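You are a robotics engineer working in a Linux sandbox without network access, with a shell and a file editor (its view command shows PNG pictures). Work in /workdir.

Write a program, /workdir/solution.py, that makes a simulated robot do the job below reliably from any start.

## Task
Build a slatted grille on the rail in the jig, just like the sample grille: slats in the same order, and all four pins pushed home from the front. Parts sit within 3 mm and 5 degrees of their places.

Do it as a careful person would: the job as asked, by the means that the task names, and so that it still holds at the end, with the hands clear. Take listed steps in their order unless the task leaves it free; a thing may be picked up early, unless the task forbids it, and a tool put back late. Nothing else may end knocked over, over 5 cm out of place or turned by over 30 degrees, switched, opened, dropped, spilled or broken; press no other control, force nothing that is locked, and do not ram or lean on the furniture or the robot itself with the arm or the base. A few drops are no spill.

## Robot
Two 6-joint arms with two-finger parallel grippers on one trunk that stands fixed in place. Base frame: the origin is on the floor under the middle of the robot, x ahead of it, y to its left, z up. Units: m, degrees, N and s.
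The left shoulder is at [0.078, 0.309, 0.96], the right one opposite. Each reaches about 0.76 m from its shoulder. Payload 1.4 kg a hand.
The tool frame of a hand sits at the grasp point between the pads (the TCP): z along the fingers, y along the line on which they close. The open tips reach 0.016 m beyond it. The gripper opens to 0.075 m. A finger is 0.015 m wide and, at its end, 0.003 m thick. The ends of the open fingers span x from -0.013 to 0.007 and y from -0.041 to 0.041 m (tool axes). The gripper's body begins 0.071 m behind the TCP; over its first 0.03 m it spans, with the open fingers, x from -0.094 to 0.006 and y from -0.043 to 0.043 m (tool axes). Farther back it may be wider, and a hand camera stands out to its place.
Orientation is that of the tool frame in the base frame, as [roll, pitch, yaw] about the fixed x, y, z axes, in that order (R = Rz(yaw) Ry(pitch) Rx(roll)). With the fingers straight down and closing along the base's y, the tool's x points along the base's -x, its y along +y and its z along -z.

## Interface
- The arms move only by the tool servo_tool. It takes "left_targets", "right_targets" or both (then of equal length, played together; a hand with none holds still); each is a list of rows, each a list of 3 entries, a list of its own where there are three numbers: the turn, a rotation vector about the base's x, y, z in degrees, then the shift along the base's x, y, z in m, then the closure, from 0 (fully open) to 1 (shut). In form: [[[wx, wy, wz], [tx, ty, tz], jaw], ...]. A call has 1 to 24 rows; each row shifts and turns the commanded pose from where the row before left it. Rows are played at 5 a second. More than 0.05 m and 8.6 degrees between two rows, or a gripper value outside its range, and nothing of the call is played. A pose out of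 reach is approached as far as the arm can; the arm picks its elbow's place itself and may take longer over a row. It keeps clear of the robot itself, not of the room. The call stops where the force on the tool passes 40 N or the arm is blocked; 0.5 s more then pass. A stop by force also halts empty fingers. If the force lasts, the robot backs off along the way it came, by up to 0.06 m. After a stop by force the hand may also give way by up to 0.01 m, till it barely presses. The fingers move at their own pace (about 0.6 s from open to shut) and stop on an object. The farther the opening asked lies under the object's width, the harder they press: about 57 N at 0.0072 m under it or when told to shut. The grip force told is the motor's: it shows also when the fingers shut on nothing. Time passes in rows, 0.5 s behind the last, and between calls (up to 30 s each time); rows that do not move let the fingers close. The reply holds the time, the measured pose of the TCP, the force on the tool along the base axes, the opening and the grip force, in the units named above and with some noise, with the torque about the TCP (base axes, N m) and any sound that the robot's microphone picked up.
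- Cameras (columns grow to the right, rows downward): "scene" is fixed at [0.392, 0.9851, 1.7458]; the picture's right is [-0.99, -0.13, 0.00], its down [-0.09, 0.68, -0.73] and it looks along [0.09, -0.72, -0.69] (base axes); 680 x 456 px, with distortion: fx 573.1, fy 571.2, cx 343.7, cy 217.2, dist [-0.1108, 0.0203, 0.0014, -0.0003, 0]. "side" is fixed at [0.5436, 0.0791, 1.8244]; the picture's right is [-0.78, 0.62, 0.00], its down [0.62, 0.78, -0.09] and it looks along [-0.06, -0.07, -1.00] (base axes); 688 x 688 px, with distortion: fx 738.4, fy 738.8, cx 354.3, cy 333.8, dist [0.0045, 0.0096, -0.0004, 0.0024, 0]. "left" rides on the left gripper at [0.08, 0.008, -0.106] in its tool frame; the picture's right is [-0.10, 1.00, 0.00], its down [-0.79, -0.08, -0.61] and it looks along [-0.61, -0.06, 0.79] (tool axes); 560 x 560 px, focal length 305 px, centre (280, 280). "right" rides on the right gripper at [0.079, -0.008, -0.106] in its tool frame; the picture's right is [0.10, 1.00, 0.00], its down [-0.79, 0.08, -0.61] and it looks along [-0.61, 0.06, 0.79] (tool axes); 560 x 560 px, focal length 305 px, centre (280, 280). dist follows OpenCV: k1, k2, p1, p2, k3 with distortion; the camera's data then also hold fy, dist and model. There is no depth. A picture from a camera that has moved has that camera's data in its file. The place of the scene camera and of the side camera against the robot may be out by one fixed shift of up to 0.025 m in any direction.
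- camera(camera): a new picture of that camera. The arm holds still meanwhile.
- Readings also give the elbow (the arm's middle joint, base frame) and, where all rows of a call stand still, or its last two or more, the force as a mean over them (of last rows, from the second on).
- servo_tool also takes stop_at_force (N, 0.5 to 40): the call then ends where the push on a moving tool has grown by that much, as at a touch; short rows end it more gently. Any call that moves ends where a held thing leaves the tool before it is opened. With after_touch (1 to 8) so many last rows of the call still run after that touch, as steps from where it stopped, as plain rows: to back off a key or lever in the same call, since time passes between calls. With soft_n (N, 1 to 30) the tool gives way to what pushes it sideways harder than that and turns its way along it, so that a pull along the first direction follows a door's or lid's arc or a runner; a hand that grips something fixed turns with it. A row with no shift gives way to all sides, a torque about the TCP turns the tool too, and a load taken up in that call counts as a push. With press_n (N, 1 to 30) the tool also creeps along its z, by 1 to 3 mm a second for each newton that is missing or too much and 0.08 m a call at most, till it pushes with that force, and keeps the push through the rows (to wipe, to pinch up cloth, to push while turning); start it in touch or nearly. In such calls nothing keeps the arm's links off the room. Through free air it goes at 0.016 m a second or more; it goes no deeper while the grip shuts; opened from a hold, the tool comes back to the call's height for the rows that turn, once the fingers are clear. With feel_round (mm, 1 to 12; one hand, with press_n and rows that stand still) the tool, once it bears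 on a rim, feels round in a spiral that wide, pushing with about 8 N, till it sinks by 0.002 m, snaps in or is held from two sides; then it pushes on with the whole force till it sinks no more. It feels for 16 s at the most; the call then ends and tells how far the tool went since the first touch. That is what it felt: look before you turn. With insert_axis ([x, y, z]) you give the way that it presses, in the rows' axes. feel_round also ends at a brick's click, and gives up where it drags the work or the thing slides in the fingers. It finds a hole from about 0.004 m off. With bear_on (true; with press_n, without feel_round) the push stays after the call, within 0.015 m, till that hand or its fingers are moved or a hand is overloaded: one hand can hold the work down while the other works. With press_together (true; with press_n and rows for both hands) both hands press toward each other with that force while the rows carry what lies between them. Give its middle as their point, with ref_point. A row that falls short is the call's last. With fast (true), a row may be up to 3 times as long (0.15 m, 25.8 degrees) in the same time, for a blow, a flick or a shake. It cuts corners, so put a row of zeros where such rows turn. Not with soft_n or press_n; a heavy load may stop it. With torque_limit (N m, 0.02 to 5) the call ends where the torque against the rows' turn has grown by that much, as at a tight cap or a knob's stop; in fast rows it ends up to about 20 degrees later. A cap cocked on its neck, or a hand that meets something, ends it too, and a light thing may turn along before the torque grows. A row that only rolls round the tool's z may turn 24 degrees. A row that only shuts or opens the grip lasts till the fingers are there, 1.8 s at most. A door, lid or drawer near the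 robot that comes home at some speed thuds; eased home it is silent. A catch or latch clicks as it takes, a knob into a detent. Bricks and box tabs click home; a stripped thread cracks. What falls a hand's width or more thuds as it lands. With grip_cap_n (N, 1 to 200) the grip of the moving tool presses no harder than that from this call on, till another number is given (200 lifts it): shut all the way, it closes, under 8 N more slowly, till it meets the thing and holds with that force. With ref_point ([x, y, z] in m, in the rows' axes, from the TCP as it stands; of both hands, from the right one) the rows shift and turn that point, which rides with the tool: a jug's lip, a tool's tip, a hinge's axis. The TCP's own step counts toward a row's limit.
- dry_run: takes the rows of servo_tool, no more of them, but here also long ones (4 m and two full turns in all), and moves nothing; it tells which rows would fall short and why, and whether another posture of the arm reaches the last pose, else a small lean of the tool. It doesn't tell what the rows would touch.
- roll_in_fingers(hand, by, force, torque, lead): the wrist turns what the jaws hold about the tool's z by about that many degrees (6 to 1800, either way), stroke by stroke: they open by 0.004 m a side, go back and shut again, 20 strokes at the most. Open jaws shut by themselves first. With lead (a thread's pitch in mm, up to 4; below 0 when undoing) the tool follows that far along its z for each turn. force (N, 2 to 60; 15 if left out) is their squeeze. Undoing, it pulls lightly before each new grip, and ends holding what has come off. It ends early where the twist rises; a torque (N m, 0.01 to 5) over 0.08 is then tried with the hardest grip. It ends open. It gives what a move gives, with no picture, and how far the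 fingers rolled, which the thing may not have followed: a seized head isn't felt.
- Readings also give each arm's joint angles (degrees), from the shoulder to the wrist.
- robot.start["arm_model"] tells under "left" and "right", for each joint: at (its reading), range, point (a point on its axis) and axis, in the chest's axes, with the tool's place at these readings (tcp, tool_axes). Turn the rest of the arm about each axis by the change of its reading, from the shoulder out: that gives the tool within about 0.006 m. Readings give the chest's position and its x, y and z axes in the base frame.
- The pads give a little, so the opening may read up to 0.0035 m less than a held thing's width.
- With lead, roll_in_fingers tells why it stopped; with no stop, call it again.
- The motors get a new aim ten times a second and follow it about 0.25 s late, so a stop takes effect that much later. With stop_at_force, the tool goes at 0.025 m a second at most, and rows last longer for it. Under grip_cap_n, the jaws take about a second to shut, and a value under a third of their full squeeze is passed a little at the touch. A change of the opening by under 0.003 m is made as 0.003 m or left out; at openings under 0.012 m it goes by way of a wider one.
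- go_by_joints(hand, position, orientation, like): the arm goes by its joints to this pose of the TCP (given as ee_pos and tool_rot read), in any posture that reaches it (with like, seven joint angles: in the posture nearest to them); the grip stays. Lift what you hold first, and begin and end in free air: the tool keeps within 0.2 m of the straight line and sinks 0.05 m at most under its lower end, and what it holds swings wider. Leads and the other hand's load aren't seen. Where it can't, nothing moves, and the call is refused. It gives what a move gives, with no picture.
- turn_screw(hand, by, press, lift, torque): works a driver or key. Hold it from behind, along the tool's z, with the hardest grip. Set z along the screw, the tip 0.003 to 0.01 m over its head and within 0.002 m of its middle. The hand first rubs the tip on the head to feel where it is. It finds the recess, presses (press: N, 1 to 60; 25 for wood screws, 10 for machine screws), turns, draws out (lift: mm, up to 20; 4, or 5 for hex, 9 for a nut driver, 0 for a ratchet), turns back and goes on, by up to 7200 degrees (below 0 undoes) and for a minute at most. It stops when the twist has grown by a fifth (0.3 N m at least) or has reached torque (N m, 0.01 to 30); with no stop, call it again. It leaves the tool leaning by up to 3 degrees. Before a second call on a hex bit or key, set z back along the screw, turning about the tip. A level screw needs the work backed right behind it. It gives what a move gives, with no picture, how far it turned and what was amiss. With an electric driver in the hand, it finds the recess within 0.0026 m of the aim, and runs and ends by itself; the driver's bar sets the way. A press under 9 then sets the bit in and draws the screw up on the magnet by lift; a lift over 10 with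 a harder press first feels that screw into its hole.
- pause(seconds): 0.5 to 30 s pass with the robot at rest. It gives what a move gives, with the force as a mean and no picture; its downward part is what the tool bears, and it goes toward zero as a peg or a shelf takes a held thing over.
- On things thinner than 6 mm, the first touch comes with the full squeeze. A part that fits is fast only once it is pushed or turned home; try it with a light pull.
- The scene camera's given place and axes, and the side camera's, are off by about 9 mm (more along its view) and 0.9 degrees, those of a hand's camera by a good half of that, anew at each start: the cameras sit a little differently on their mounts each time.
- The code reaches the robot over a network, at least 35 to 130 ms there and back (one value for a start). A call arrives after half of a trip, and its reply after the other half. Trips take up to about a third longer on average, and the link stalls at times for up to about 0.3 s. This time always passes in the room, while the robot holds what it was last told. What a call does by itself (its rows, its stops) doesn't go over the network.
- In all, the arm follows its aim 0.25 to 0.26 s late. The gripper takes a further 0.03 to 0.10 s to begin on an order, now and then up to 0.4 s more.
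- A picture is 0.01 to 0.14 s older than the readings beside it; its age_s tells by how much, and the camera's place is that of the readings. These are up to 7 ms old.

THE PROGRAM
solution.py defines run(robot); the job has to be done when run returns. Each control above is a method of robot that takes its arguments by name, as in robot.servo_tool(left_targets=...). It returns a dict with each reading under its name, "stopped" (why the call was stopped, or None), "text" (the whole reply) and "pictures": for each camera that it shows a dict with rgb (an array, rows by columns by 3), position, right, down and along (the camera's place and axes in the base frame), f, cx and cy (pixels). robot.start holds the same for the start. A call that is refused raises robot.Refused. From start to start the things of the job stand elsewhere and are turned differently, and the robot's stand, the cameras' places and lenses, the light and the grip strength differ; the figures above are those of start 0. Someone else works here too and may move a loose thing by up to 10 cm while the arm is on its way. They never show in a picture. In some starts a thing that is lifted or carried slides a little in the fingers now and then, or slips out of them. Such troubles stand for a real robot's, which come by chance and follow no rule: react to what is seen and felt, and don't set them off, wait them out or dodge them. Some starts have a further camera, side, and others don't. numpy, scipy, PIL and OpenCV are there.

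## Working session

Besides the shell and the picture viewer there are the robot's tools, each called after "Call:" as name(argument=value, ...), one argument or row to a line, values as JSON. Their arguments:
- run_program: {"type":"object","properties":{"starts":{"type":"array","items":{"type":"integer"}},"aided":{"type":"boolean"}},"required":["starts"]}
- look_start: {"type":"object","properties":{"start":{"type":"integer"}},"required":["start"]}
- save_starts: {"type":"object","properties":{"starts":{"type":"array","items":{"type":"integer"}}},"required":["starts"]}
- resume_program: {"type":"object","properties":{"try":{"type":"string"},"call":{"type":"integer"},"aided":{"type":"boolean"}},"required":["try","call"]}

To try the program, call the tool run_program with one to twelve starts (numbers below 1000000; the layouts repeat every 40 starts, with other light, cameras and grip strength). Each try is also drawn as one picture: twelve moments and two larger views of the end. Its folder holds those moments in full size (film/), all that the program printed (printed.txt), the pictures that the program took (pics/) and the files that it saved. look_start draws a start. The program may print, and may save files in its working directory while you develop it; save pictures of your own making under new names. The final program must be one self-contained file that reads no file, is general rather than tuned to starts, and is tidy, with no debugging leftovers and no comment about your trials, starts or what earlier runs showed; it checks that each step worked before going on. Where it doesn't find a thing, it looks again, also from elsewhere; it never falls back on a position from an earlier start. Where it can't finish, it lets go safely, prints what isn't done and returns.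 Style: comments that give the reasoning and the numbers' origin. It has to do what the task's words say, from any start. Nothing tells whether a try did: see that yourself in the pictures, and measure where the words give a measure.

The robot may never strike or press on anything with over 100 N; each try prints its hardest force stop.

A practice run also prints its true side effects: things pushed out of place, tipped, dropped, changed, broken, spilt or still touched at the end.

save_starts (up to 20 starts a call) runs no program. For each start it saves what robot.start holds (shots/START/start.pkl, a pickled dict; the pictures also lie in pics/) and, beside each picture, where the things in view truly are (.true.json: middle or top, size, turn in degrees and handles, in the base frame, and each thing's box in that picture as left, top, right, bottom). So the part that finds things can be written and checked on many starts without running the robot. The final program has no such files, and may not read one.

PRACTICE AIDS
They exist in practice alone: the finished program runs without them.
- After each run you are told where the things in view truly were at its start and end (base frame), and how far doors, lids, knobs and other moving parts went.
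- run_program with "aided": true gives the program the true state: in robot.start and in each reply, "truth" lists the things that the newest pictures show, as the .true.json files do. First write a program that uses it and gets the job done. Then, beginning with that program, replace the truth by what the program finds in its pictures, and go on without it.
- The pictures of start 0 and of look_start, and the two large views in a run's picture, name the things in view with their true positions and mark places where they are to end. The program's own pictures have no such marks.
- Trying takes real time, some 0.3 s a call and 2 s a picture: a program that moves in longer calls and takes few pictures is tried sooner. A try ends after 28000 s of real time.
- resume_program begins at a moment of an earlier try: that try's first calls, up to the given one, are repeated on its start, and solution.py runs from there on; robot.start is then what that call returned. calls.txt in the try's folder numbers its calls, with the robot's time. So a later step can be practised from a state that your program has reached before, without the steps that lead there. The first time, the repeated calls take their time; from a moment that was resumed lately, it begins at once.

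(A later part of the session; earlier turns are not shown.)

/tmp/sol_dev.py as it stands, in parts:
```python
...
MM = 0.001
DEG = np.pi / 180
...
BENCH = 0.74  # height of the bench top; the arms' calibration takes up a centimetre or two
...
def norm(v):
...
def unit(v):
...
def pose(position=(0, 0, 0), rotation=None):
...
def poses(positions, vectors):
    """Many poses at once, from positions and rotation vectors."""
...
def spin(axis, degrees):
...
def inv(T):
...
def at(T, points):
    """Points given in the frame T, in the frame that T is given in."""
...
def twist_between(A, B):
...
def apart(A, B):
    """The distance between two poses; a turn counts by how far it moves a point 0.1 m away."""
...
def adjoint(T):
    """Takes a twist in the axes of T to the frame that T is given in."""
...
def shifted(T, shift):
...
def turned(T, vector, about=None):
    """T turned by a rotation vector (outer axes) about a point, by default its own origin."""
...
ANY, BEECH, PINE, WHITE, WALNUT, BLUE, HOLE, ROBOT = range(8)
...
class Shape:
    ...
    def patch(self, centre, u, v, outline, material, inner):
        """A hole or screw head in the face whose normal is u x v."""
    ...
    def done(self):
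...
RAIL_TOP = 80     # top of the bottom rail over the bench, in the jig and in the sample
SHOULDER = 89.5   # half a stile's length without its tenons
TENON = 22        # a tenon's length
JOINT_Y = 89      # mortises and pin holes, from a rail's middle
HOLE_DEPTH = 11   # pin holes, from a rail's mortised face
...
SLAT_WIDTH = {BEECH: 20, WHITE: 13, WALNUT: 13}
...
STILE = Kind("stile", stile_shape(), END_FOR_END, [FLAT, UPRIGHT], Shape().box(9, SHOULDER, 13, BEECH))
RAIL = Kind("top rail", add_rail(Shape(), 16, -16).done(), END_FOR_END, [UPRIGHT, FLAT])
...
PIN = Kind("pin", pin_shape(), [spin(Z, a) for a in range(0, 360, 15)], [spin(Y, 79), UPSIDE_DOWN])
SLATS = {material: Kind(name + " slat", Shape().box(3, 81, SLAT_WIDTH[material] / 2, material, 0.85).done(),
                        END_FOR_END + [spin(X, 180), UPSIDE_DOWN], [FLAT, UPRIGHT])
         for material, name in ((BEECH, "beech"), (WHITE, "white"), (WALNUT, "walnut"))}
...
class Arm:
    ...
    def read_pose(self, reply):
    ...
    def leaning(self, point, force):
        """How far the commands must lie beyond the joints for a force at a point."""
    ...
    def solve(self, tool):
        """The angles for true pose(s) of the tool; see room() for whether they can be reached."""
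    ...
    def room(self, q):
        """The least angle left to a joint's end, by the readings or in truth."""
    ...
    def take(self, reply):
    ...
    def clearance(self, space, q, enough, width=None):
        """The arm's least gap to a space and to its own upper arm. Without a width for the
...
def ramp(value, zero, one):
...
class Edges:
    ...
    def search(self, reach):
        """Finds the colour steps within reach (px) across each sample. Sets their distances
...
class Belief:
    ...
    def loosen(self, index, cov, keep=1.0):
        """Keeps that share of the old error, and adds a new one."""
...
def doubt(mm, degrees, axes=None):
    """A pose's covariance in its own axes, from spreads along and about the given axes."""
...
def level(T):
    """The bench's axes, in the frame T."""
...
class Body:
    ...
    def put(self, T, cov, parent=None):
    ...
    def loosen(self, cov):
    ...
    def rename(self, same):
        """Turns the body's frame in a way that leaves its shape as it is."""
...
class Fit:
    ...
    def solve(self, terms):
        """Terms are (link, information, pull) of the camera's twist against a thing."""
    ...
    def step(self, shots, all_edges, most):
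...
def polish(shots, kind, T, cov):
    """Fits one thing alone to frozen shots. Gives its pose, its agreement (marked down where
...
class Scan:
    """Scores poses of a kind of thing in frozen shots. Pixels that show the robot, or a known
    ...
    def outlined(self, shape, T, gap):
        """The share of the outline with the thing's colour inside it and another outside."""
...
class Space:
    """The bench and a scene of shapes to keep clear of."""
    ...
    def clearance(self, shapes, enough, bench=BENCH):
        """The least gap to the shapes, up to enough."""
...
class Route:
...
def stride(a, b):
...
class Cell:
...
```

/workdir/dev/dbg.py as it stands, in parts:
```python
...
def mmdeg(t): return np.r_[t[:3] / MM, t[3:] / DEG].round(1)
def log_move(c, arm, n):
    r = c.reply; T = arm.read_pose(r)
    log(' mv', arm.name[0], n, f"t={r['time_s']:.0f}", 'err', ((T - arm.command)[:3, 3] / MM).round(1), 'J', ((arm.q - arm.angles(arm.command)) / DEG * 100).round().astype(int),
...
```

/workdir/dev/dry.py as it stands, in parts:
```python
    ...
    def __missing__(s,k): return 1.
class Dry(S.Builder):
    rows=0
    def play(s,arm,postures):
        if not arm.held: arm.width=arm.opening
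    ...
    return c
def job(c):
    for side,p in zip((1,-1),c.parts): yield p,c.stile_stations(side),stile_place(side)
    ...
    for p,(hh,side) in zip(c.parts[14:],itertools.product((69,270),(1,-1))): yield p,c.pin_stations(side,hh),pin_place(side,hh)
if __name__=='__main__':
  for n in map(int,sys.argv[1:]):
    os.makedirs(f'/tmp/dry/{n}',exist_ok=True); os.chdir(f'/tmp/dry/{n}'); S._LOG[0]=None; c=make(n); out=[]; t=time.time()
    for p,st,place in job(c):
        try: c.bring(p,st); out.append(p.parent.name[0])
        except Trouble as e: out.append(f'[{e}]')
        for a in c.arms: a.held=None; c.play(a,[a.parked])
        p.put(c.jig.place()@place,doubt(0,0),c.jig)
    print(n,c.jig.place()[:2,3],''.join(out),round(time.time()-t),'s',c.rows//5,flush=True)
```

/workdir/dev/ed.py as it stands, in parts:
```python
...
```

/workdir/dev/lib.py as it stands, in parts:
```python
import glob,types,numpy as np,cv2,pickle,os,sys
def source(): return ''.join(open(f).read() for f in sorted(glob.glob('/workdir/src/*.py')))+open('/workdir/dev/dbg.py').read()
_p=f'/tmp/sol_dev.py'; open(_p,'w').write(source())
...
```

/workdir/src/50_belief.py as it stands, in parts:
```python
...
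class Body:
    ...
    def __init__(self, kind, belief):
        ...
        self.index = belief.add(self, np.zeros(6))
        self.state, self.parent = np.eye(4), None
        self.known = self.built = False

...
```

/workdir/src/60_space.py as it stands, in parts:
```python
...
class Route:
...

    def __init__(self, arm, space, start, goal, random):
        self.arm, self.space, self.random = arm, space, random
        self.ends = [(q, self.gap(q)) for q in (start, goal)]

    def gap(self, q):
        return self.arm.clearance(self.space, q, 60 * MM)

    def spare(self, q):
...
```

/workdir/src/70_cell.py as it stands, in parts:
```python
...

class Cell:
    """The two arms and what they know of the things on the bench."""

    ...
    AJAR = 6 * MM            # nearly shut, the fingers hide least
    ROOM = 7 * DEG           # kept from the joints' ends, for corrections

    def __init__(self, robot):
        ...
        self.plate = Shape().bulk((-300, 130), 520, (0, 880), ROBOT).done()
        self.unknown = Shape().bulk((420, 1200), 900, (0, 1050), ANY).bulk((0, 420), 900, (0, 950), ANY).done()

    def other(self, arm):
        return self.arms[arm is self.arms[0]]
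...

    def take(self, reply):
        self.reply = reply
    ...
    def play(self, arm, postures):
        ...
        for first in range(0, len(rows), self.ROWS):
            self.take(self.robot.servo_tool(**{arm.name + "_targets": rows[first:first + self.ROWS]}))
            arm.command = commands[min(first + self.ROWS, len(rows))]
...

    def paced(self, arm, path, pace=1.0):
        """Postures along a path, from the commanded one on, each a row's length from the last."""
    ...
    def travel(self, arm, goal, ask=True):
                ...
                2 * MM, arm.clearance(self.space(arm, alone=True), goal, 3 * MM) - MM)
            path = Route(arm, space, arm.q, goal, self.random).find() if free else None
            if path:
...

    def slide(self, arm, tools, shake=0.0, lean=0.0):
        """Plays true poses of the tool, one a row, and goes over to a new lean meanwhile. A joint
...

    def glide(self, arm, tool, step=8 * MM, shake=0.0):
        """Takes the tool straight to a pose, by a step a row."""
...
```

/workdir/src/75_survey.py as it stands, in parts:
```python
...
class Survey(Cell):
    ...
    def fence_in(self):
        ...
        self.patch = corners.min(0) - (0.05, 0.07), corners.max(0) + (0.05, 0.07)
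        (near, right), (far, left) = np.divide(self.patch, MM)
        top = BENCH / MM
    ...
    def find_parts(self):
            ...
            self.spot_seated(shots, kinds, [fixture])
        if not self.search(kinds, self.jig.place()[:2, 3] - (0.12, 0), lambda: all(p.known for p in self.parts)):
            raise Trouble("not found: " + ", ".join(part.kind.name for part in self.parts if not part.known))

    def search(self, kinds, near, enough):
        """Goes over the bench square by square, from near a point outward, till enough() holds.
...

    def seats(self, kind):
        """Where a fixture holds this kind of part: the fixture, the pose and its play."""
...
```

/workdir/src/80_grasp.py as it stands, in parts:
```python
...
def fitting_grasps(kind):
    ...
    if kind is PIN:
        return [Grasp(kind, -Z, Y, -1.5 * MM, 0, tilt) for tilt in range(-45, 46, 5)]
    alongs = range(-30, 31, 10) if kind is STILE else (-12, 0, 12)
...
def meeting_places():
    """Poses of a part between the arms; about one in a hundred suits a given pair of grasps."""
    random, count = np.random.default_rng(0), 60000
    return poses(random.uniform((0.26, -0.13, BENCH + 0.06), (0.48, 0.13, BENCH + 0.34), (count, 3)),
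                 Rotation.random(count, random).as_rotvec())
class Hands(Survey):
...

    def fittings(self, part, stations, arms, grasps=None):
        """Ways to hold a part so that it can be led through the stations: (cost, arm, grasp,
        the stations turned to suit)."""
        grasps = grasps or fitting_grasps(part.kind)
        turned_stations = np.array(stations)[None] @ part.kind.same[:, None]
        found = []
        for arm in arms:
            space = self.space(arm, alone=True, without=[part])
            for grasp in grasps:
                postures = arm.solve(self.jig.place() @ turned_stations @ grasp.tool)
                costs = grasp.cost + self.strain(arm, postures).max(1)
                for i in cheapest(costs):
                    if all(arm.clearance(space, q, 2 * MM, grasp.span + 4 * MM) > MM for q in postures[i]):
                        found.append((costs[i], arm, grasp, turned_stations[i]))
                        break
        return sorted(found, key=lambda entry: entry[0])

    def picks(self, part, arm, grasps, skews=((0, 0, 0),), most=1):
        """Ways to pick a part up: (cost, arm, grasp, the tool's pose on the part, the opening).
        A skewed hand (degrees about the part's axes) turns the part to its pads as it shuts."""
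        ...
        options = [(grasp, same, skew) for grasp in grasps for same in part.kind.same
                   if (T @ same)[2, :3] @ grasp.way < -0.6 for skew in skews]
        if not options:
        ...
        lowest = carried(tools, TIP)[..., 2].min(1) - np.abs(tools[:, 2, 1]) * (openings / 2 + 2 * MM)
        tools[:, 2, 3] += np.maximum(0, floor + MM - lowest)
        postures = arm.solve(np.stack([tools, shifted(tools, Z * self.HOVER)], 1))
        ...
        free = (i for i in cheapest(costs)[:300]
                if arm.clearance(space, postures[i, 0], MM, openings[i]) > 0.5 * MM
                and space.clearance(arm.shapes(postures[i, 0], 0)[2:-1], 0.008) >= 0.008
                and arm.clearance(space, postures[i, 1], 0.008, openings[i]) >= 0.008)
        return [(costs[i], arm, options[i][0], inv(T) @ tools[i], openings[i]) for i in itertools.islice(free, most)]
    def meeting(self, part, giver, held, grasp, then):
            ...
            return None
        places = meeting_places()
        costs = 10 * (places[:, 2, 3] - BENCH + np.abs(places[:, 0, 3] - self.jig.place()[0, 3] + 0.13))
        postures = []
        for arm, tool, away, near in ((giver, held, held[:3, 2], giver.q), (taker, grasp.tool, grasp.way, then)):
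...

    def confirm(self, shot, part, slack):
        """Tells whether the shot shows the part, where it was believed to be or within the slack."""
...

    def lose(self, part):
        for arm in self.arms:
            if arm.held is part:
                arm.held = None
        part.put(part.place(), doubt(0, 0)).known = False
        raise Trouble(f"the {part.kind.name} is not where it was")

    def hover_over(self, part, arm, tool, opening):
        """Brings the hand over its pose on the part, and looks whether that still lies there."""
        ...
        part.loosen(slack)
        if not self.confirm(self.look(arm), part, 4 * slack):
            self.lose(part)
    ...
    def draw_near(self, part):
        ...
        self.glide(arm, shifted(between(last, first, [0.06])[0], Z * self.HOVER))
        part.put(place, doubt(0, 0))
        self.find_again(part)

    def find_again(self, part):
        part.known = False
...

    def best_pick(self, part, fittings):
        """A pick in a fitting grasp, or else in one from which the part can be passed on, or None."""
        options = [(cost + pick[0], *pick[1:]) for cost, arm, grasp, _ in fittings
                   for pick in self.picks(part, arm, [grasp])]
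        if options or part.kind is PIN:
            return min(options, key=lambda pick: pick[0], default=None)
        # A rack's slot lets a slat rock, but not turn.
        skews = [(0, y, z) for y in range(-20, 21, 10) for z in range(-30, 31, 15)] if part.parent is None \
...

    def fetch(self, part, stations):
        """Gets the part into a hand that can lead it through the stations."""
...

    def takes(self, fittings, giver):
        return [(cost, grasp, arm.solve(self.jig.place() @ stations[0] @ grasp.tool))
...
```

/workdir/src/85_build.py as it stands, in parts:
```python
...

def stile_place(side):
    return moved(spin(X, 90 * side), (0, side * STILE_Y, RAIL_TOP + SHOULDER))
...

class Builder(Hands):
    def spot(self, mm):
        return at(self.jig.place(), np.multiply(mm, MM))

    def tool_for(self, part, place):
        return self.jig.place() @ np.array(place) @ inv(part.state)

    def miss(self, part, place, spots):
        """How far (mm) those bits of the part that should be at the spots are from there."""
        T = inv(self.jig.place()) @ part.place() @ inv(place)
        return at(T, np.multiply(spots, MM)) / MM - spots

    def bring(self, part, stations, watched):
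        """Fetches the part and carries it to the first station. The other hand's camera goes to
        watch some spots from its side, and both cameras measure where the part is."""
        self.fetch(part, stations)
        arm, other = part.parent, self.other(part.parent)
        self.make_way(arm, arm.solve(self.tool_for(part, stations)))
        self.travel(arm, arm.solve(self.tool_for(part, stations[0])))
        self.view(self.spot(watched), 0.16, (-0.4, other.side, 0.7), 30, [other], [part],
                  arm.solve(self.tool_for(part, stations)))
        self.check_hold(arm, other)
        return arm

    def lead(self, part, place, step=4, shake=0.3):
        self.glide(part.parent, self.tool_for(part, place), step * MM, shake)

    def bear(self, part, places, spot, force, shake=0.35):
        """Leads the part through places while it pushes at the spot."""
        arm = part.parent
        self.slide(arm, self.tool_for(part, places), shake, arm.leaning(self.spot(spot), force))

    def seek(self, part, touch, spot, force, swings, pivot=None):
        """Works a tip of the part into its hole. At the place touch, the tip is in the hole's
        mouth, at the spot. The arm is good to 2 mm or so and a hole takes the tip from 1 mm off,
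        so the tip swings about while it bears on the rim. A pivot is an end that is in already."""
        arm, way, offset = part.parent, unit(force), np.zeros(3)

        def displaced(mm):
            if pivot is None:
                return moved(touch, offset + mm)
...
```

```bash
cd /workdir
cat > /tmp/e.py <<'E'
from ed import *
# ---- belief
sub('50','''        self.state, self.parent = np.eye(4), None
''','''        self.state, self.parent, self.home = np.eye(4), None, None
''')
# ---- route keeps loads over the bench
sub('60','''    def __init__(self, arm, space, start, goal, random):
        self.arm, self.space, self.random = arm, space, random''','''    def __init__(self, arm, space, start, goal, front, random):
        self.arm, self.space, self.front, self.random = arm, space, front, random''')
sub('60','''        return self.arm.clearance(self.space, q, 60 * MM)
''','''        """What the hand holds also stays behind the bench's front, so that it can't fall to the floor."""
        arm = self.arm
        inside = (arm.place(q) @ arm.held.state)[0, 3] - self.front if arm.held else np.inf
        return arm.clearance(self.space, q, min(inside, 60 * MM))
''')
# ---- cell
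sub('70','Route(arm, space, arm.q, goal, self.random)','Route(arm, space, arm.q, goal, self.front, self.random)')
sub('70','''(0, 950), ANY).done()
''','''(0, 950), ANY).done()
        self.front = 0.0
''')
sub('75','''        (near, right), (far, left) =''','''        self.front = corners[:, 0].min()
        (near, right), (far, left) =''')
cut('70','    def take(self, reply):','    def play(','''    def lose(self, part):
        for arm in self.arms:
            if arm.held is part:
                arm.held = None
        part.put(part.place(), doubt(0, 0)).known = part.built = False
        raise Trouble(f"the {part.kind.name} is not where it was")

''')
cut('70','            self.take(self.robot.servo_tool(','    def paced(','''            reply = self.robot.servo_tool(**{arm.name + "_targets": rows[first:first + self.ROWS]})
            arm.command = commands[min(first + self.ROWS, len(rows))]
            for each in self.arms:
                each.take(reply)
            log_move(reply, arm, len(rows[first:first + self.ROWS]))  #DBG
            if reply["stopped"]:
                arm.command = arm.read_pose(reply)  # a stop sets the command to the reading
                arm.droop = arm.lean = np.zeros(6)
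            for each in self.arms:
                if each.held and each.width < self.EMPTY:
                    self.lose(each.held)
            if reply["stopped"]:
                return False
        return True

''')
sub('dev/dbg.py','''def log_move(c, arm, n):
    r = c.reply; T''','''def log_move(r, arm, n):
    T''')
sub('70','''    ROOM = 7''','''    EMPTY = 2.5 * MM         # a slat, the thinnest part, reads about 5 mm
    ROOM = 7''')
cut('70','    def slide(','    def glide(','''    def slide(self, arm, tools, shake=0.0, leans=None):
        """Plays true poses of the tool, one a row, each with a lean; without, the last lean fades.
        A joint sticks until its command is some 0.3 degrees off; shaking the commands (degrees,
        for each row) lets it creep to their mean."""
        postures, rows = arm.solve(np.array(tools)), np.arange(len(tools))
        if arm.room(postures).min() < DEG:
            raise Trouble(f"out of the {arm.name} arm's reach")
        swing = np.multiply(shake, DEG) * (-1) ** rows
        swing[-1] = 0
        if leans is None:
            leans = np.outer(ramp(rows + 1, min(len(rows), 6), 0), arm.lean)
        arm.lean = leans[-1]
        return self.play(arm, postures - arm.droop + leans + np.outer(swing, self.SHAKE))

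''')
# ---- grasps
sub('80','for tilt in range(-45, 46, 5)]','for tilt in range(-75, 76, 5)]')
sub('80','''    random, count = np.random.default_rng(0), 60000
    return poses(random.uniform((0.26, -0.13, BENCH + 0.06), (0.48, 0.13, BENCH + 0.34), (count, 3)),''','''    random, count = np.random.default_rng(0), 80000
    return poses(random.uniform((-0.26, -0.16, 0.05), (-0.06, 0.16, 0.3), (count, 3)),''')
sub('80','Poses of a part between the arms;','Poses of a part before the jig;')
sub('80','''        places = meeting_places()
        costs = 10 * (places[:, 2, 3] - BENCH + np.abs(places[:, 0, 3] - self.jig.place()[0, 3] + 0.13))
        postures = []''','''        x, y, z = meeting_places()[:, :3, 3].T
        costs = 50 * np.maximum(0, -0.14 - x) + 12 * np.abs(y) + 15 * z
        places, postures = self.jig.place() @ meeting_places(), []''')
sub('80','''                   if (T @ same)[2, :3] @ grasp.way < -0.6 for skew in skews]''','''                   if (T @ same)[2, :3] @ (grasp.tool[:3, 2] if part.kind is PIN else grasp.way) < -0.6
                   for skew in skews]''')
sub('80','np.maximum(0, floor + MM - lowest)','np.maximum(0, floor + (MM if below else 0) - lowest)')
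sub('80','''                if arm.clearance(space, postures[i, 0], MM, openings[i]) > 0.5 * MM
                and space.clearance(arm.shapes(postures[i, 0], 0)[2:-1], 0.008) >= 0.008
''','''                if space.clearance(arm.shapes(postures[i, 0], openings[i])[:2], MM, bench=0) > -0.5 * MM
                and space.clearance(arm.shapes(postures[i, 0], 0)[2:-1], 0.008) >= 0.008
''')
cut('80','    def fittings(','    def picks(','''    def fittings(self, part, stations, arms, grasps=None):
        """Ways to hold a part so that it can be led through the stations: (cost, arm, grasp,
        the stations turned to suit)."""
        grasps = grasps or fitting_grasps(part.kind)
        turned_stations = np.array(stations)[None] @ part.kind.same[:, None]
        found = []
        for arm in arms:
            space = self.space(arm, alone=True, without=[part])
            for grasp in grasps:
                postures = arm.solve(self.jig.place() @ turned_stations @ grasp.tool)
                costs = grasp.cost + self.strain(arm, postures).max(1)
                for i in cheapest(costs):
                    if all(arm.clearance(space, q, 2 * MM, grasp.span + 4 * MM) > MM
                           and space.clearance(arm.shapes(q, 0)[2:-1], 6 * MM) >= 6 * MM for q in postures[i]):
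                        found.append((costs[i], arm, grasp, turned_stations[i]))
                        break
        return sorted(found, key=lambda entry: entry[0])

''')
cut('80','    def confirm(','    def hover_over(','''    def confirm(self, shots, part, slack):
        """How well the shots show the part, where it was believed to be or else within the slack."""
        def agreement():
            seen = np.array([shot.seen[part] for shot in shots])
            return seen @ [shot.agreement[part] for shot in shots] / (seen.sum() + 0.5)

        if agreement() < 0.75:
            T, scan = part.place(), Scan([self.freeze(shot, without=[part]) for shot in shots])
            twists = self.random.multivariate_normal(np.zeros(6), slack, 2000)
            tries = T @ poses(twists[:, :3], twists[:, 3:])
            starts = [T, *tries[np.argsort(-scan.outlined(part.shape, tries, 3 * MM))[:5]]]
            T, best, _ = max((polish(shots, part.kind, T, slack / 4) for T in starts), key=lambda fit: fit[1])
            log("  confirm", part.kind.name, round(agreement(), 2), round(best, 2), mmdeg(twist_between(part.place(), T)))  #DBG
            if best > max(0.55, agreement() + 0.15):
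                part.put(T, slack / 25, part.parent)
                for shot in shots:
                    self.learn(shot)
        return agreement()

    def check_hold(self, arm, *watchers):
        """Measures afresh how the part sits in the fingers, where it may have slid or turned."""
        part = arm.held
        pads = inv(part.state) @ pose(Z * 6 * MM)
        part.loosen(doubt((2, 0.2, 2), (0.5, 2, 0.5), pads))
        slack = doubt((6, 0.5, 6), (1, 8, 1), pads)
        if self.confirm([self.look(eye) for eye in (*watchers, arm)], part, slack) < 0.45:
            eye = self.view(at(part.place(), part.kind.rough.corners), 0.2, (-0.3, -arm.side, 0.7), 50, of=[part])
            if self.confirm([self.look(eye), self.look(arm)], part, 6 * slack) < 0.35:
                raise Trouble(f"the {part.kind.name} can't be made out in the fingers")

''')
sub('80','if not self.confirm(self.look(arm), part, 4 * slack):','if self.confirm([self.look(arm)], part, 4 * slack) < 0.5:')
cut('80','    def find_again(','    def best_pick(','''    def put_down(self, part):
        """Lays a held part on the clear bench before the jig."""
        arm, count = part.parent, 400
        spots = poses(self.random.uniform((-0.19, -0.1, 3 * MM), (-0.07, 0.1, 3 * MM), (count, 3)),
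                      np.outer(self.random.uniform(-np.pi, np.pi, count), Z))
        sides = part.kind.same if part.kind is PIN else [spin(Y, 0), spin(Y, 180)]
        places = np.vstack([self.jig.place() @ spots @ rest @ side for rest in part.kind.rests for side in sides])
        tools = places @ inv(part.state)
        postures = arm.solve(np.stack([tools, shifted(tools, Z * self.HOVER)], 1))
        space = self.space(arm, alone=True)
        for i in cheapest(self.strain(arm, postures).max(1) + 3 * tools[:, 2, 2]):
            *shapes, _ = arm.shapes(postures[i, 0], arm.width + self.SPARE)
            if space.clearance(shapes[:2] + [(part.shape, places[i])], 0.02, bench=0) >= 0.02 \\
                    and space.clearance(shapes[2:], 0.01) >= 0.01:
                self.travel(arm, postures[i, 1])
                self.glide(arm, tools[i], 4 * MM)
                self.let_go(arm, self.SPARE, -Z)
                part.put(places[i], doubt(0, 0)).known = False  # it may topple as the fingers open
                return
        raise Trouble(f"no room to put down the {part.kind.name}")

''')
sub('80','''        part.put(place, doubt(0, 0))
        self.find_again(part)
''','''        part.put(place, doubt(0, 0)).known = False
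        self.find_again(part)
''')
cut('80','        options = [(cost + pick[0], *pick[1:]) for cost, arm, grasp, _ in fittings','        # A rack','''        options = [(cost + pick[0], *pick[1:]) for cost, arm, grasp, _ in fittings
                   for pick in self.picks(part, arm, [grasp])]
        if options or part.kind is PIN:
            return min(options, key=lambda pick: pick[0], default=None)
''')
cut('80','    def fetch(','    def takes(','''    def well_held(self, part, stations):
        """Tells whether the hand can lead the part through the stations as it holds it now."""
        usual, same = min(itertools.product(fitting_grasps(part.kind), part.kind.same),
                          key=lambda pair: apart(inv(part.state @ pair[1]), pair[0].tool))
        actual = copy.copy(usual)
        actual.tool = inv(part.state @ same)
        if actual.tool[:3, 1] @ usual.tool[:3, 1] > 0.9 and norm((actual.tool - usual.tool)[:3, 3]) < 0.015:
            for _, _, _, turned_stations in self.fittings(part, stations, [part.parent], [actual]):
                part.rename(same @ inv(turned_stations[0]) @ stations[0])
                return True
        return False

    def fetch(self, part, stations):
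        """Gets the part into a hand that can lead it through the stations."""
        fittings = self.fittings(part, stations, self.arms)
        if part.parent not in self.arms:
            self.take_up(part, fittings)
        for _ in range(4):
            if self.well_held(part, stations):
                return
            self.pass_on(part, self.takes(fittings, part.parent))
        raise Trouble(f"no good hold on the {part.kind.name}")

''')
sub('75','''        if not self.search(kinds, self.jig.place()[:2, 3] - (0.12, 0), lambda: all(p.known for p in self.parts)):
            raise Trouble("not found: " + ", ".join(part.kind.name for part in self.parts if not part.known))
''','''        self.search(kinds, self.jig.place()[:2, 3] - (0.12, 0))

    def find_again(self, part):
        self.search([part.kind], np.clip(part.place()[:2, 3], self.patch[0] + 0.1, self.patch[1] - 0.1))
        if not part.known:
            raise Trouble(f"a {part.kind.name} is nowhere to be seen")
''')
cut('75','    def search(','    def seats(','''    def search(self, kinds, near):
        """Goes over the bench square by square, from near a point outward, till no part of these
        kinds is missing. Two views of each square tell a thing's height, and so a slat from a stile."""
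        low, high = self.patch
        middles = [low + (high - low) * (x, y) for x in (0.25, 0.72) for y in (0.2, 0.5, 0.8)]
        middles = [near] + sorted(middles, key=lambda middle: norm(middle - near))
        pairs = ((-0.6, 0.4, 1), (-0.3, -0.4, 1)), ((0.1, 0.2, 1), (-0.9, -0.1, 1))
        for ways, middle in itertools.product(pairs, middles):
            if any(map(self.missing, kinds)):
                shots = [self.look(self.view(square(middle, 0.12), 0.3, way, 18, of=self.bodies())) for way in ways]
                self.spot_seated(shots, kinds, self.fixtures)
                self.spot_loose(shots, kinds, np.clip([middle - 0.25, middle + 0.25], low - 0.05, high + 0.05))

''')
# ---- building
cut('85','class Builder(Hands):',None,'''class Builder(Hands):
    # A peck, row by row: the tip's depth in a hole (mm), and the share of the force behind it.
    PECK = np.array([-2, -5, -7, -7, -7, -6, -4.5, -3, -2, -1, 0, 1, 2, 2, 2, 2, 2, 2])
    PRESS = np.r_[np.zeros(12), 0.25, 0.5, 0.75, 1, 1, 1]

    def spot(self, mm):
        return at(self.jig.place(), np.multiply(mm, MM))

    def tool_for(self, part, place):
        return self.jig.place() @ np.array(place) @ inv(part.state)

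    def miss(self, part, place, spots):
        """How far (mm) those bits of the part that should be at the spots are from there."""
        T = inv(self.jig.place()) @ part.place() @ inv(place)
        return at(T, np.multiply(spots, MM)) / MM - spots

    def stand(self, rock=0.0):
        """What is built rocks on its feet (degrees) while it is touched, and else stands straight."""
        built = [part for part in self.parts if part.built]
        if built:
            for part in built:
                part.put(self.jig.place() @ part.home, doubt(0.7, 0.3), self.jig)
            sway = np.ravel([adjoint(inv(part.home) @ pose(Z * RAIL_TOP * MM))[:, 4] for part in built]) * rock * DEG
            self.belief.loosen(np.ravel([part.index for part in built]), np.outer(sway, sway))

    def bring(self, part, stations, watched):
        """Fetches the part and carries it to the first station. The other hand's camera goes to
        watch some spots from its side, and both cameras measure where the part is."""
        self.stand()
        for _ in range(3):
            self.fetch(part, stations)
            arm, other, hold = part.parent, self.other(part.parent), part.state
            postures = arm.solve(self.tool_for(part, stations))
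            self.make_way(arm, postures)
            self.travel(arm, postures[0])
            self.view(self.spot(watched), 0.16, (-0.4, other.side, 0.7), 30, [other], [part], postures)
            self.check_hold(arm, other)
            if apart(hold, part.state) < 8 * MM:
                return
        raise Trouble(f"the {part.kind.name} keeps sliding in the fingers")

    def lead(self, part, place, step=4, shake=0.3):
        self.glide(part.parent, self.tool_for(part, place), step * MM, shake)

    def bear(self, part, places, spot, force, shares, shake=0.35):
        """Leads the part through places, or holds it at one, while it pushes at the spot with
        shares of the force."""
        arm = part.parent
        tools = np.broadcast_to(self.tool_for(part, places), (len(shares), 4, 4))
        self.slide(arm, tools, shake, np.outer(shares, arm.leaning(self.spot(spot), force)))

    def check_touch(self, part):
        self.stand(rock=1)
        self.check_hold(part.parent, self.other(part.parent))
        self.stand()

    def seek(self, part, touch, spot, force, axes, pivot=None):
        """Works a tip of the part into its hole. At the place touch, the tip is in the hole's
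        mouth, at the spot. The arm is good to 2 mm or so and a hole takes the tip from 1 mm off,
        so the tip pecks about along two axes till it sinks. A pivot is an end that is in already."""
        way, axes, offset = unit(force), np.array(axes), np.zeros(3)

        def displaced(mm):
            if pivot is None:
                return moved(touch, mm)
            turn = np.cross(np.subtract(spot, pivot), mm) / norm(np.subtract(spot, pivot)) ** 2
            return moved(turned(touch, turn, np.multiply(pivot, MM)), Y * mm)

        # Pushed from the front, the frame first gives way.
        depths = self.PECK - give(spot, way) * ramp(self.PECK, 0, -7)
        if pivot is None:
            self.settle(part.parent, self.tool_for(part, displaced(depths.min() * way)))
        for peck in range(24):
            # A sunflower's pattern: the golden angle, and equal areas out to 2 mm.
            aim = 0.6 * np.sqrt(peck % 12) * np.array([np.cos(2.4 * peck), np.sin(2.4 * peck)]) @ axes
            first = 0 if peck else 4
            self.bear(part, [displaced(aim + offset + way * mm) for mm in depths[first:]], spot, force,
                      self.PRESS[first:])
            miss = self.miss(part, touch, spot)
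            log("  PECK", peck, aim.round(1), offset.round(1), miss.round(1))  #DBG
            if miss @ way > 5 or peck % 4 == 3:
                self.bear(part, displaced(way * min(miss @ way - 1, 8)), spot, way, [0.6, 0.3, 0.3], 0)
                self.check_touch(part)
                miss = self.miss(part, touch, spot)
                log("  SEEN", miss.round(1))  #DBG
                if miss @ way > 2.5 and norm(np.cross(miss, way)) < 6:
                    return
            else:
                offset = np.clip(offset + 0.5 * axes @ (aim - miss) @ axes, -4, 4)
        raise Trouble(f"the {part.kind.name} didn't go in")

    def sink(self, part, place, spots, force, enough):
        """Leads a part that has found its way in on to a place, and works it there if it sticks."""
        way = unit(force)
        for effort in (1, 2, 4):
            self.lead(part, place, 7)
            self.bear(part, place, np.mean(spots, 0), effort * force, [0.4, 0.8, 1, 1, 1, 1, 0.5, 0, 0], 0.2 + 0.15 * effort)
            log("  SINK", effort, self.miss(part, place, spots).round(1).tolist())  #DBG
            if np.min(self.miss(part, place, spots) @ way) > -enough:
                return
            self.check_touch(part)
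        raise Trouble(f"the {part.kind.name} sticks")

    def leave(self, part, home, spare, spots, way):
        """Lets go of a part, draws the hand out to the front, and sees the part home."""
        self.let_go(part.parent, spare * MM, X)
        part.home = home
        self.see_home(part, spots, way, always=part.kind is PIN)

    def proud(self, part, spots, way):
        """Measures how far (mm) the spots of a part in the grille still have to go along the way."""
        slack = doubt(0.7 + 1.8 * np.abs(way), 3 if part.kind is PIN else 1, level(part.home))
        for toward in (None, (-1, 0.8, 0.5), (-1, -0.8, 0.5)):
            eyes = [self.view(self.spot(spots), 0.16, toward, 25, of=[part])] if toward else self.arms
            self.stand()
            part.put(self.jig.place() @ moved(part.home, -way), slack, self.jig)
            agreement = self.confirm([self.look(eye) for eye in eyes], part, 6 * slack)
            miss = self.miss(part, part.home, spots)
            log("  PROUD", part.kind.name, round(agreement, 2), miss.round(1).tolist())  #DBG
            if agreement > 0.5 and np.abs(np.cross(miss, way)).max() < 4:
                return -miss @ way
        self.lose(part)

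    def see_home(self, part, spots, way, always=False):
        """Pushes a part until it is seen to be home: lightly for the last millimetres, since the
        joints are loose, and harder only while it is beyond the 3 mm that the task allows."""
        for force, enough in ((3, -np.inf if always else 1.8), (5, 2), (10, 2.8), (20, 3), (None, 3)):
            proud = self.proud(part, spots, way)
            part.built = True
            if proud.max() < enough:
                log("SET", part.kind.name)  #DBG
                return
            if force:
                self.push(part, spots[proud.argmax()], force * way, max(0, proud.max()))
        raise Stuck(f"the {part.kind.name} won't go home")

    def push(self, part, spot, force, proud):
        """Pushes with shut fingertips on a part in the grille, which stands proud (mm) of the spot."""
        way = unit(force)
        tools, slant = self.fingertips(self.spot(spot - way * (proud + 6)), way, 20000)
        options = []
        for arm in self.arms:
            space = self.space(arm, alone=True)
            postures = arm.solve(np.stack([tools, shifted(tools, -way * self.HOVER / 2)], 1))
            costs = (slant / (20 * DEG)) ** 2 + self.strain(arm, postures).max(1) + 4 * stride(postures[:, 1], arm.q)
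            options += itertools.islice(
                ((costs[i], arm, tools[i]) for i in cheapest(costs)
                 if arm.clearance(space, postures[i, 0], 2 * MM, 0) >= 2 * MM
                 and all(space.clearance(arm.shapes(q, 0)[2:-1], 0.015) >= 0.015 for q in postures[i])), 1)
        if not options:
            raise Trouble(f"no way to push the {part.kind.name}")
        cost, arm, tool = min(options, key=lambda option: option[0])
        log("PUSH", arm.name, round(cost, 1), tool[:3, 2].round(2), (arm.solve(tool) / DEG).round())  #DBG
        before, home = shifted(tool, -way * self.HOVER / 2), moved(tool, way * (proud + 7 + give(spot, way)))
        arm.opening = 0
        self.make_way(arm, [arm.solve(tool)])
        self.travel(arm, arm.solve(before))
        self.look(arm)
        self.settle(arm, tool)
        self.glide(arm, home, 2 * MM, 0.3)
        self.slide(arm, [home] * 9, 0, np.outer([0.3, 0.6, 1, 1, 1, 1, 0.5, 0, 0], arm.leaning(self.spot(spot), force)))
        log("  PUSHED", ((arm.place() - home)[:3, 3] / MM).round(1))  #DBG
        self.glide(arm, tool, 2 * MM)  # slowly, so that the frame doesn't fall forward
        self.glide(arm, before)

    # --- the parts

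    def set_stile(self, part, side):
        home, mouth = stile_place(side), np.array([0, side * JOINT_Y, RAIL_TOP])
        touch = moved(home, Z * TENON)
        self.bring(part, [moved(touch, (0, -side * 18, 14)), touch, home], mouth + np.outer((0, 60, 120, 180), Z))
        self.seek(part, touch, mouth, -2.5 * Z, (X, Y))
        self.sink(part, home, [mouth], -4 * Z, 4)
        self.leave(part, home, 16, mouth + [Z * (2 * SHOULDER + TENON)], -Z)

    def set_slat(self, part, stack):
        """A slat is only 2 mm shorter than the gap between the tenons, so it goes in aslant:
        first its left end, along that tenon's face, and then its right."""
        place = functools.partial(slat_place, part.kind)
        top, low = STILE_TOP, max(STILE_TOP - 35, stack + 4)
        edge = np.array([(0, y, stack + 2 * part.kind.half[2] / MM) for y in (55, -55)])
        self.bring(part, [place(top + 40, top + 71, -4), place(low, top), place(stack + 7.5, stack + 7.5)],
                   [(0, y, top + z) for y in (-78, 78) for z in (0, 25)])
        self.lead(part, place(top + 12, top + 43, -4), 6)
        self.seek(part, place(top, top + 31, 2), (0, 78, top), -2 * Z, (X, 0 * Y))
        self.lead(part, place(low, top + 25, 2))
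        self.lead(part, place(low, top + 9, 2))
        self.seek(part, place(low, top, 0), (0, -79, top), -2 * Z, (X, Y), (0, 78, low))
        self.lead(part, place(low, low))
        # The lower finger is 3 mm thick; the slat drops by that when it is let go.
        self.sink(part, place(stack + 2, stack + 2), edge, -Z, 5)
        self.leave(part, place(stack, stack), 5, edge, -Z)

    def set_rail(self, part):
        tips = STILE_TOP + TENON
        left, right = (np.array([0, side * JOINT_Y, tips]) for side in (1, -1))
        back = np.array([(0, y, STILE_TOP + 2 * RAIL.half[2] / MM) for y in (80, -80)])
        self.bring(part, [rail_place(tips + 20, tips + 30), rail_place(STILE_TOP + 8, STILE_TOP + 8)],
                   [mouth + Z * mm for mouth in (left, right) for mm in (-15, 35)])
        self.seek(part, rail_place(tips, tips + 12), left, -2.5 * Z, (X, Y))
        self.seek(part, rail_place(tips - 8, tips), right, -2.5 * Z, (X, Y), left - 8 * Z)
        self.sink(part, rail_place(STILE_TOP + 3, STILE_TOP + 3), back, -2 * Z, 6)
        self.leave(part, rail_place(), 5, back, -Z)

    def set_pin(self, part, side, height):
        """The fingers that hold a pin's head meet the rail before that does, so it is let go short
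        of home and pushed the rest of the way."""
        home, mouth = pin_place(side, height), np.array([-9, side * JOINT_Y, height])
        self.bring(part, [moved(home, -40 * X), moved(home, -6 * X)], mouth - np.outer((0, 25, 45), X))
        self.seek(part, moved(home, (give(mouth, X) - 17) * X), mouth, 4 * X, (Y, Z))
        self.sink(part, moved(home, (give(mouth, X) - 3) * X), [mouth], 3 * X, 5)
        self.lead(part, moved(home, -3 * X), 2, 0)
        self.leave(part, home, 8, mouth - [9 * X], X)


# ----------------------------------------------------------------------------
# The job
# ----------------------------------------------------------------------------

class Job(Builder):
    TRIES = 6

    def persist(self, step, *details):
        """Does a step, and after a trouble does it again."""
        for attempt in range(self.TRIES):
            try:
                if attempt:
                    self.back_out(attempt % 2 == 0)
                return step(*details)
            except (Trouble, self.robot.Refused) as trouble:
                log("TROUBLE", trouble, traceback.format_exc().count("File"), [f.name for f in traceback.extract_tb(trouble.__traceback__)])  #DBG
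                checkpoint(self, "trouble")  #DBG
                if isinstance(trouble, Stuck) or attempt == self.TRIES - 1:
                    raise Trouble(trouble) from None

    def back_out(self, afresh):
        """Draws the hands straight away from the grille. Afresh, they put down what they hold."""
        grille = Space([(body.shape, body.place()) for body in self.bodies() if body.built or body is self.jig])
        for arm in self.arms:
            part = arm.held
            shapes = [(part.shape, part.place())] if part else arm.shapes(arm.q, arm.width)[:2]
            way = Z if part and part.kind is not PIN else -X
            far = next((far for far in np.arange(0, 0.25, 0.01) if grille.clearance(
                [(shape, shifted(T, way * far)) for shape, T in shapes], 0.012, bench=0) >= 0.012), 0)
            if far:
                self.glide(arm, shifted(arm.aim(), way * far), 5 * MM, 0.3)
            if part and afresh:
                self.put_down(part)

    def add(self, kind, count, step, *details):
        """Builds in a part of a kind, so that the grille has that count of parts."""
        if sum(part.built for part in self.parts) < count:
            for part in self.missing(kind):
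                self.find_again(part)
            stock = [part for part in self.parts if part.kind is kind and not part.built]
            # What is held comes first, then what lies about, then what is nearest the robot.
            step(min(stock, key=lambda part: (part.parent not in self.arms, part.parent in self.fixtures,
                                              part.place()[0, 3])), *details)
            checkpoint(self, "part")  #DBG

    def check_pin(self, pin):
        """Pushing one pin may have worked another one out."""
        head = at(pin.home, [9 * MM * Z]) / MM
        self.view(self.spot(head), 0.14, (-0.5, -np.sign(head[0, 1]), 0.5), 30, of=[pin])
        self.see_home(pin, head, X)

    def build(self):
        self.persist(self.find_fixtures)
        order = self.persist(self.read_sample)
        self.order = order  #DBG
        self.persist(self.find_parts)
        checkpoint(self, "survey")  #DBG
        self.assemble(order)

    def assemble(self, order):
        stacks = RAIL_TOP + np.cumsum([0] + [SLAT_WIDTH[material] for material in order])
        steps = [(STILE, self.set_stile, side) for side in (1, -1)]
        steps += [(SLATS[material], self.set_slat, stack) for material, stack in zip(order, stacks)]
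        steps += [(RAIL, self.set_rail)]
        # The upper pins go first, since they rock the frame.
        steps += [(PIN, self.set_pin, side, height)
                  for height in (STILE_TOP + HOLE_DEPTH, RAIL_TOP - HOLE_DEPTH) for side in (1, -1)]
        for count, (kind, *step) in enumerate(steps, 1):
            self.persist(self.add, kind, count, *step)
        for part in sorted(self.parts, key=lambda part: -part.home[2, 3]):
            if part.kind is PIN:
                self.persist(self.check_pin, part)

    def clear_away(self):
        self.back_out(afresh=True)
        for arm in self.arms:
            self.travel(arm, arm.parked)


def run(robot):
    job = Job(robot)
    try:
        job.build()
        print("The grille is built.")
    except Trouble as trouble:
        undone = [part.kind.name for part in job.parts if not part.built]
        print(f"Not finished: {trouble}. Not built in: {', '.join(undone) or 'nothing else'}.")
    try:
        job.persist(job.clear_away)
    except Trouble as trouble:
        print(f"The hands are not clear: {trouble}.")
''')
sub('85','''def stile_place(side):''','''def give(spot, way):
    """How far the loose frame yields at a spot: its tenons have 0.7 mm of play over their length."""
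    return max(0, spot[2] - RAIL_TOP) * 0.7 / TENON * way[0]


def stile_place(side):''')
sub('70','''class Cell:''','''class Stuck(Trouble):
    """A trouble that trying again won't mend."""


class Cell:''')
cut('dev/dry.py','class Dry(','    def play(','''class Dry(S.Job):
    rows=0
    def seek(s,part,touch,*a): s.lead(part,touch)
    def sink(s,part,place,*a): s.lead(part,place)
    def find_again(s,part):
        part.known=True; log('FOUND')
''')
cut('dev/dry.py','def job(c):',None,'''if __name__=='__main__':
  for n in map(int,sys.argv[1:]):
    os.makedirs(f'/tmp/dry/{n}',exist_ok=True); os.chdir(f'/tmp/dry/{n}'); S._LOG[0]=None; c=make(n); t=time.time(); end='ok'; S.checkpoint=lambda *a:0
    try: c.assemble([{'w':WHITE,'b':BEECH,'n':WALNUT}[k] for k in 'wbnbwbwbnbw']); c.clear_away()
    except Trouble as e: end=f'FAIL {e}'
    L=open('out.txt').read()
    print(n,c.jig.place()[:2,3],end,sum(p.built for p in c.parts),round(time.time()-t),'s',c.rows//5,'pass',L.count('PASS'),'drag',L.count('DRAG'),[l[12:150] for l in L.splitlines() if 'TROUBLE' in l][:3],flush=True)
''')
E
./py /tmp/e.py && (./py dev/dry.py 0 2 16 > /tmp/r1 2>&1 & ./py dev/dry.py 5 8 37 > /tmp/r2 2>&1; wait); cat /tmp/r1 /tmp/r2 | cut -c1-600
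```

```text
Traceback (most recent call last):
  File "/workdir/dev/dry.py", line 41, in <module>
    try: c.assemble([{'w':WHITE,'b':BEECH,'n':WALNUT}[k] for k in 'wbnbwbwbnbw']); c.clear_away()
         ~~~~~~~~~~^^^^^^^^^^^^^^^^^^^^^^^^^^^^^^^^^^^^^^^^^^^^^^^^^^^^^^^^^^^^^^
  File "/tmp/sol_dev.py", line 2446, in assemble
    self.persist(self.add, kind, count, *step)
    ~~~~~~~~~~~~^^^^^^^^^^^^^^^^^^^^^^^^^^^^^^
  File "/tmp/sol_dev.py", line 2391, in persist
    return step(*details)
  File "/tmp/sol_dev.py", line 2419, in add
    step(min(stock, key=lambda part: (part.parent not in self.arms, part.parent in self.fixtures,
    ~~~~^^^^^^^^^^^^^^^^^^^^^^^^^^^^^^^^^^^^^^^^^^^^^^^^^^^^^^^^^^^^^^^^^^^^^^^^^^^^^^^^^^^^^^^^^
  File "/tmp/sol_dev.py", line 2333, in set_stile
    self.bring(part, [moved(touch, (0, -side * 18, 14)), touch, home], mouth + np.outer((0, 60, 120, 180), Z))
    ~~~~~~~~~~^^^^^^^^^^^^^^^^^^^^^^^^^^^^^^^^^^^^^^^^^^^^^^^^^^^^^^^^^^^^^^^^^^^^^^^^^^^^^^^^^^^^^^^^^^^^^^^^
  File "/tmp/sol_dev.py", line 2193, in bring
    self.fetch(part, stations)
    ~~~~~~~~~~^^^^^^^^^^^^^^^^
  File "/tmp/sol_dev.py", line 2095, in fetch
    self.take_up(part, fittings)
    ~~~~~~~~~~~~^^^^^^^^^^^^^^^^
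  File "/tmp/sol_dev.py", line 2075, in take_up
    return self.pick(part, arm, tool, opening)
           ~~~~~~~~~^^^^^^^^^^^^^^^^^^^^^^^^^^
  File "/tmp/sol_dev.py", line 1929, in pick
    self.hover_over(part, arm, tool, opening)
    ~~~~~~~~~~~~~~~^^^^^^^^^^^^^^^^^^^^^^^^^^
  File "/tmp/sol_dev.py", line 1925, in hover_over
    if self.confirm([self.look(arm)], part, 4 * slack) < 0.5:
       ~~~~~~~~~~~~^^^^^^^^^^^^^^^^^^^^^^^^^^^^^^^^^^^
  File "/tmp/sol_dev.py", line 1895, in confirm
    T, scan = part.place(), Scan([self.freeze(shot, without=[part]) for shot in shots])
                                  ~~~~~~~~~~~^^^^^^^^^^^^^^^^^^^^^^
  File "/tmp/sol_dev.py", line 1447, in freeze
    shot.frozen = shot.place()
                  ^^^^^^^^^^
AttributeError: 'types.SimpleNamespace' object has no attribute 'place'
Traceback (most recent call last):
  File "/workdir/dev/dry.py", line 41, in <module>
    try: c.assemble([{'w':WHITE,'b':BEECH,'n':WALNUT}[k] for k in 'wbnbwbwbnbw']); c.clear_away()
         ~~~~~~~~~~^^^^^^^^^^^^^^^^^^^^^^^^^^^^^^^^^^^^^^^^^^^^^^^^^^^^^^^^^^^^^^
  File "/tmp/sol_dev.py", line 2446, in assemble
    self.persist(self.add, kind, count, *step)
    ~~~~~~~~~~~~^^^^^^^^^^^^^^^^^^^^^^^^^^^^^^
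  File "/tmp/sol_dev.py", line 2391, in persist
    return step(*details)
  File "/tmp/sol_dev.py", line 2419, in add
    step(min(stock, key=lambda part: (part.parent not in self.arms, part.parent in self.fixtures,
    ~~~~^^^^^^^^^^^^^^^^^^^^^^^^^^^^^^^^^^^^^^^^^^^^^^^^^^^^^^^^^^^^^^^^^^^^^^^^^^^^^^^^^^^^^^^^^
  File "/tmp/sol_dev.py", line 2333, in set_stile
    self.bring(part, [moved(touch, (0, -side * 18, 14)), touch, home], mouth + np.outer((0, 60, 120, 180), Z))
    ~~~~~~~~~~^^^^^^^^^^^^^^^^^^^^^^^^^^^^^^^^^^^^^^^^^^^^^^^^^^^^^^^^^^^^^^^^^^^^^^^^^^^^^^^^^^^^^^^^^^^^^^^^
  File "/tmp/sol_dev.py", line 2193, in bring
    self.fetch(part, stations)
    ~~~~~~~~~~^^^^^^^^^^^^^^^^
  File "/tmp/sol_dev.py", line 2095, in fetch
    self.take_up(part, fittings)
    ~~~~~~~~~~~~^^^^^^^^^^^^^^^^
  File "/tmp/sol_dev.py", line 2075, in take_up
    return self.pick(part, arm, tool, opening)
           ~~~~~~~~~^^^^^^^^^^^^^^^^^^^^^^^^^^
  File "/tmp/sol_dev.py", line 1929, in pick
    self.hover_over(part, arm, tool, opening)
    ~~~~~~~~~~~~~~~^^^^^^^^^^^^^^^^^^^^^^^^^^
  File "/tmp/sol_dev.py", line 1925, in hover_over
    if self.confirm([self.look(arm)], part, 4 * slack) < 0.5:
       ~~~~~~~~~~~~^^^^^^^^^^^^^^^^^^^^^^^^^^^^^^^^^^^
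  File "/tmp/sol_dev.py", line 1895, in confirm
    T, scan = part.place(), Scan([self.freeze(shot, without=[part]) for shot in shots])
                                  ~~~~~~~~~~~^^^^^^^^^^^^^^^^^^^^^^
  File "/tmp/sol_dev.py", line 1447, in freeze
    shot.frozen = shot.place()
                  ^^^^^^^^^^
AttributeError: 'types.SimpleNamespace' object has no attribute 'place'
```

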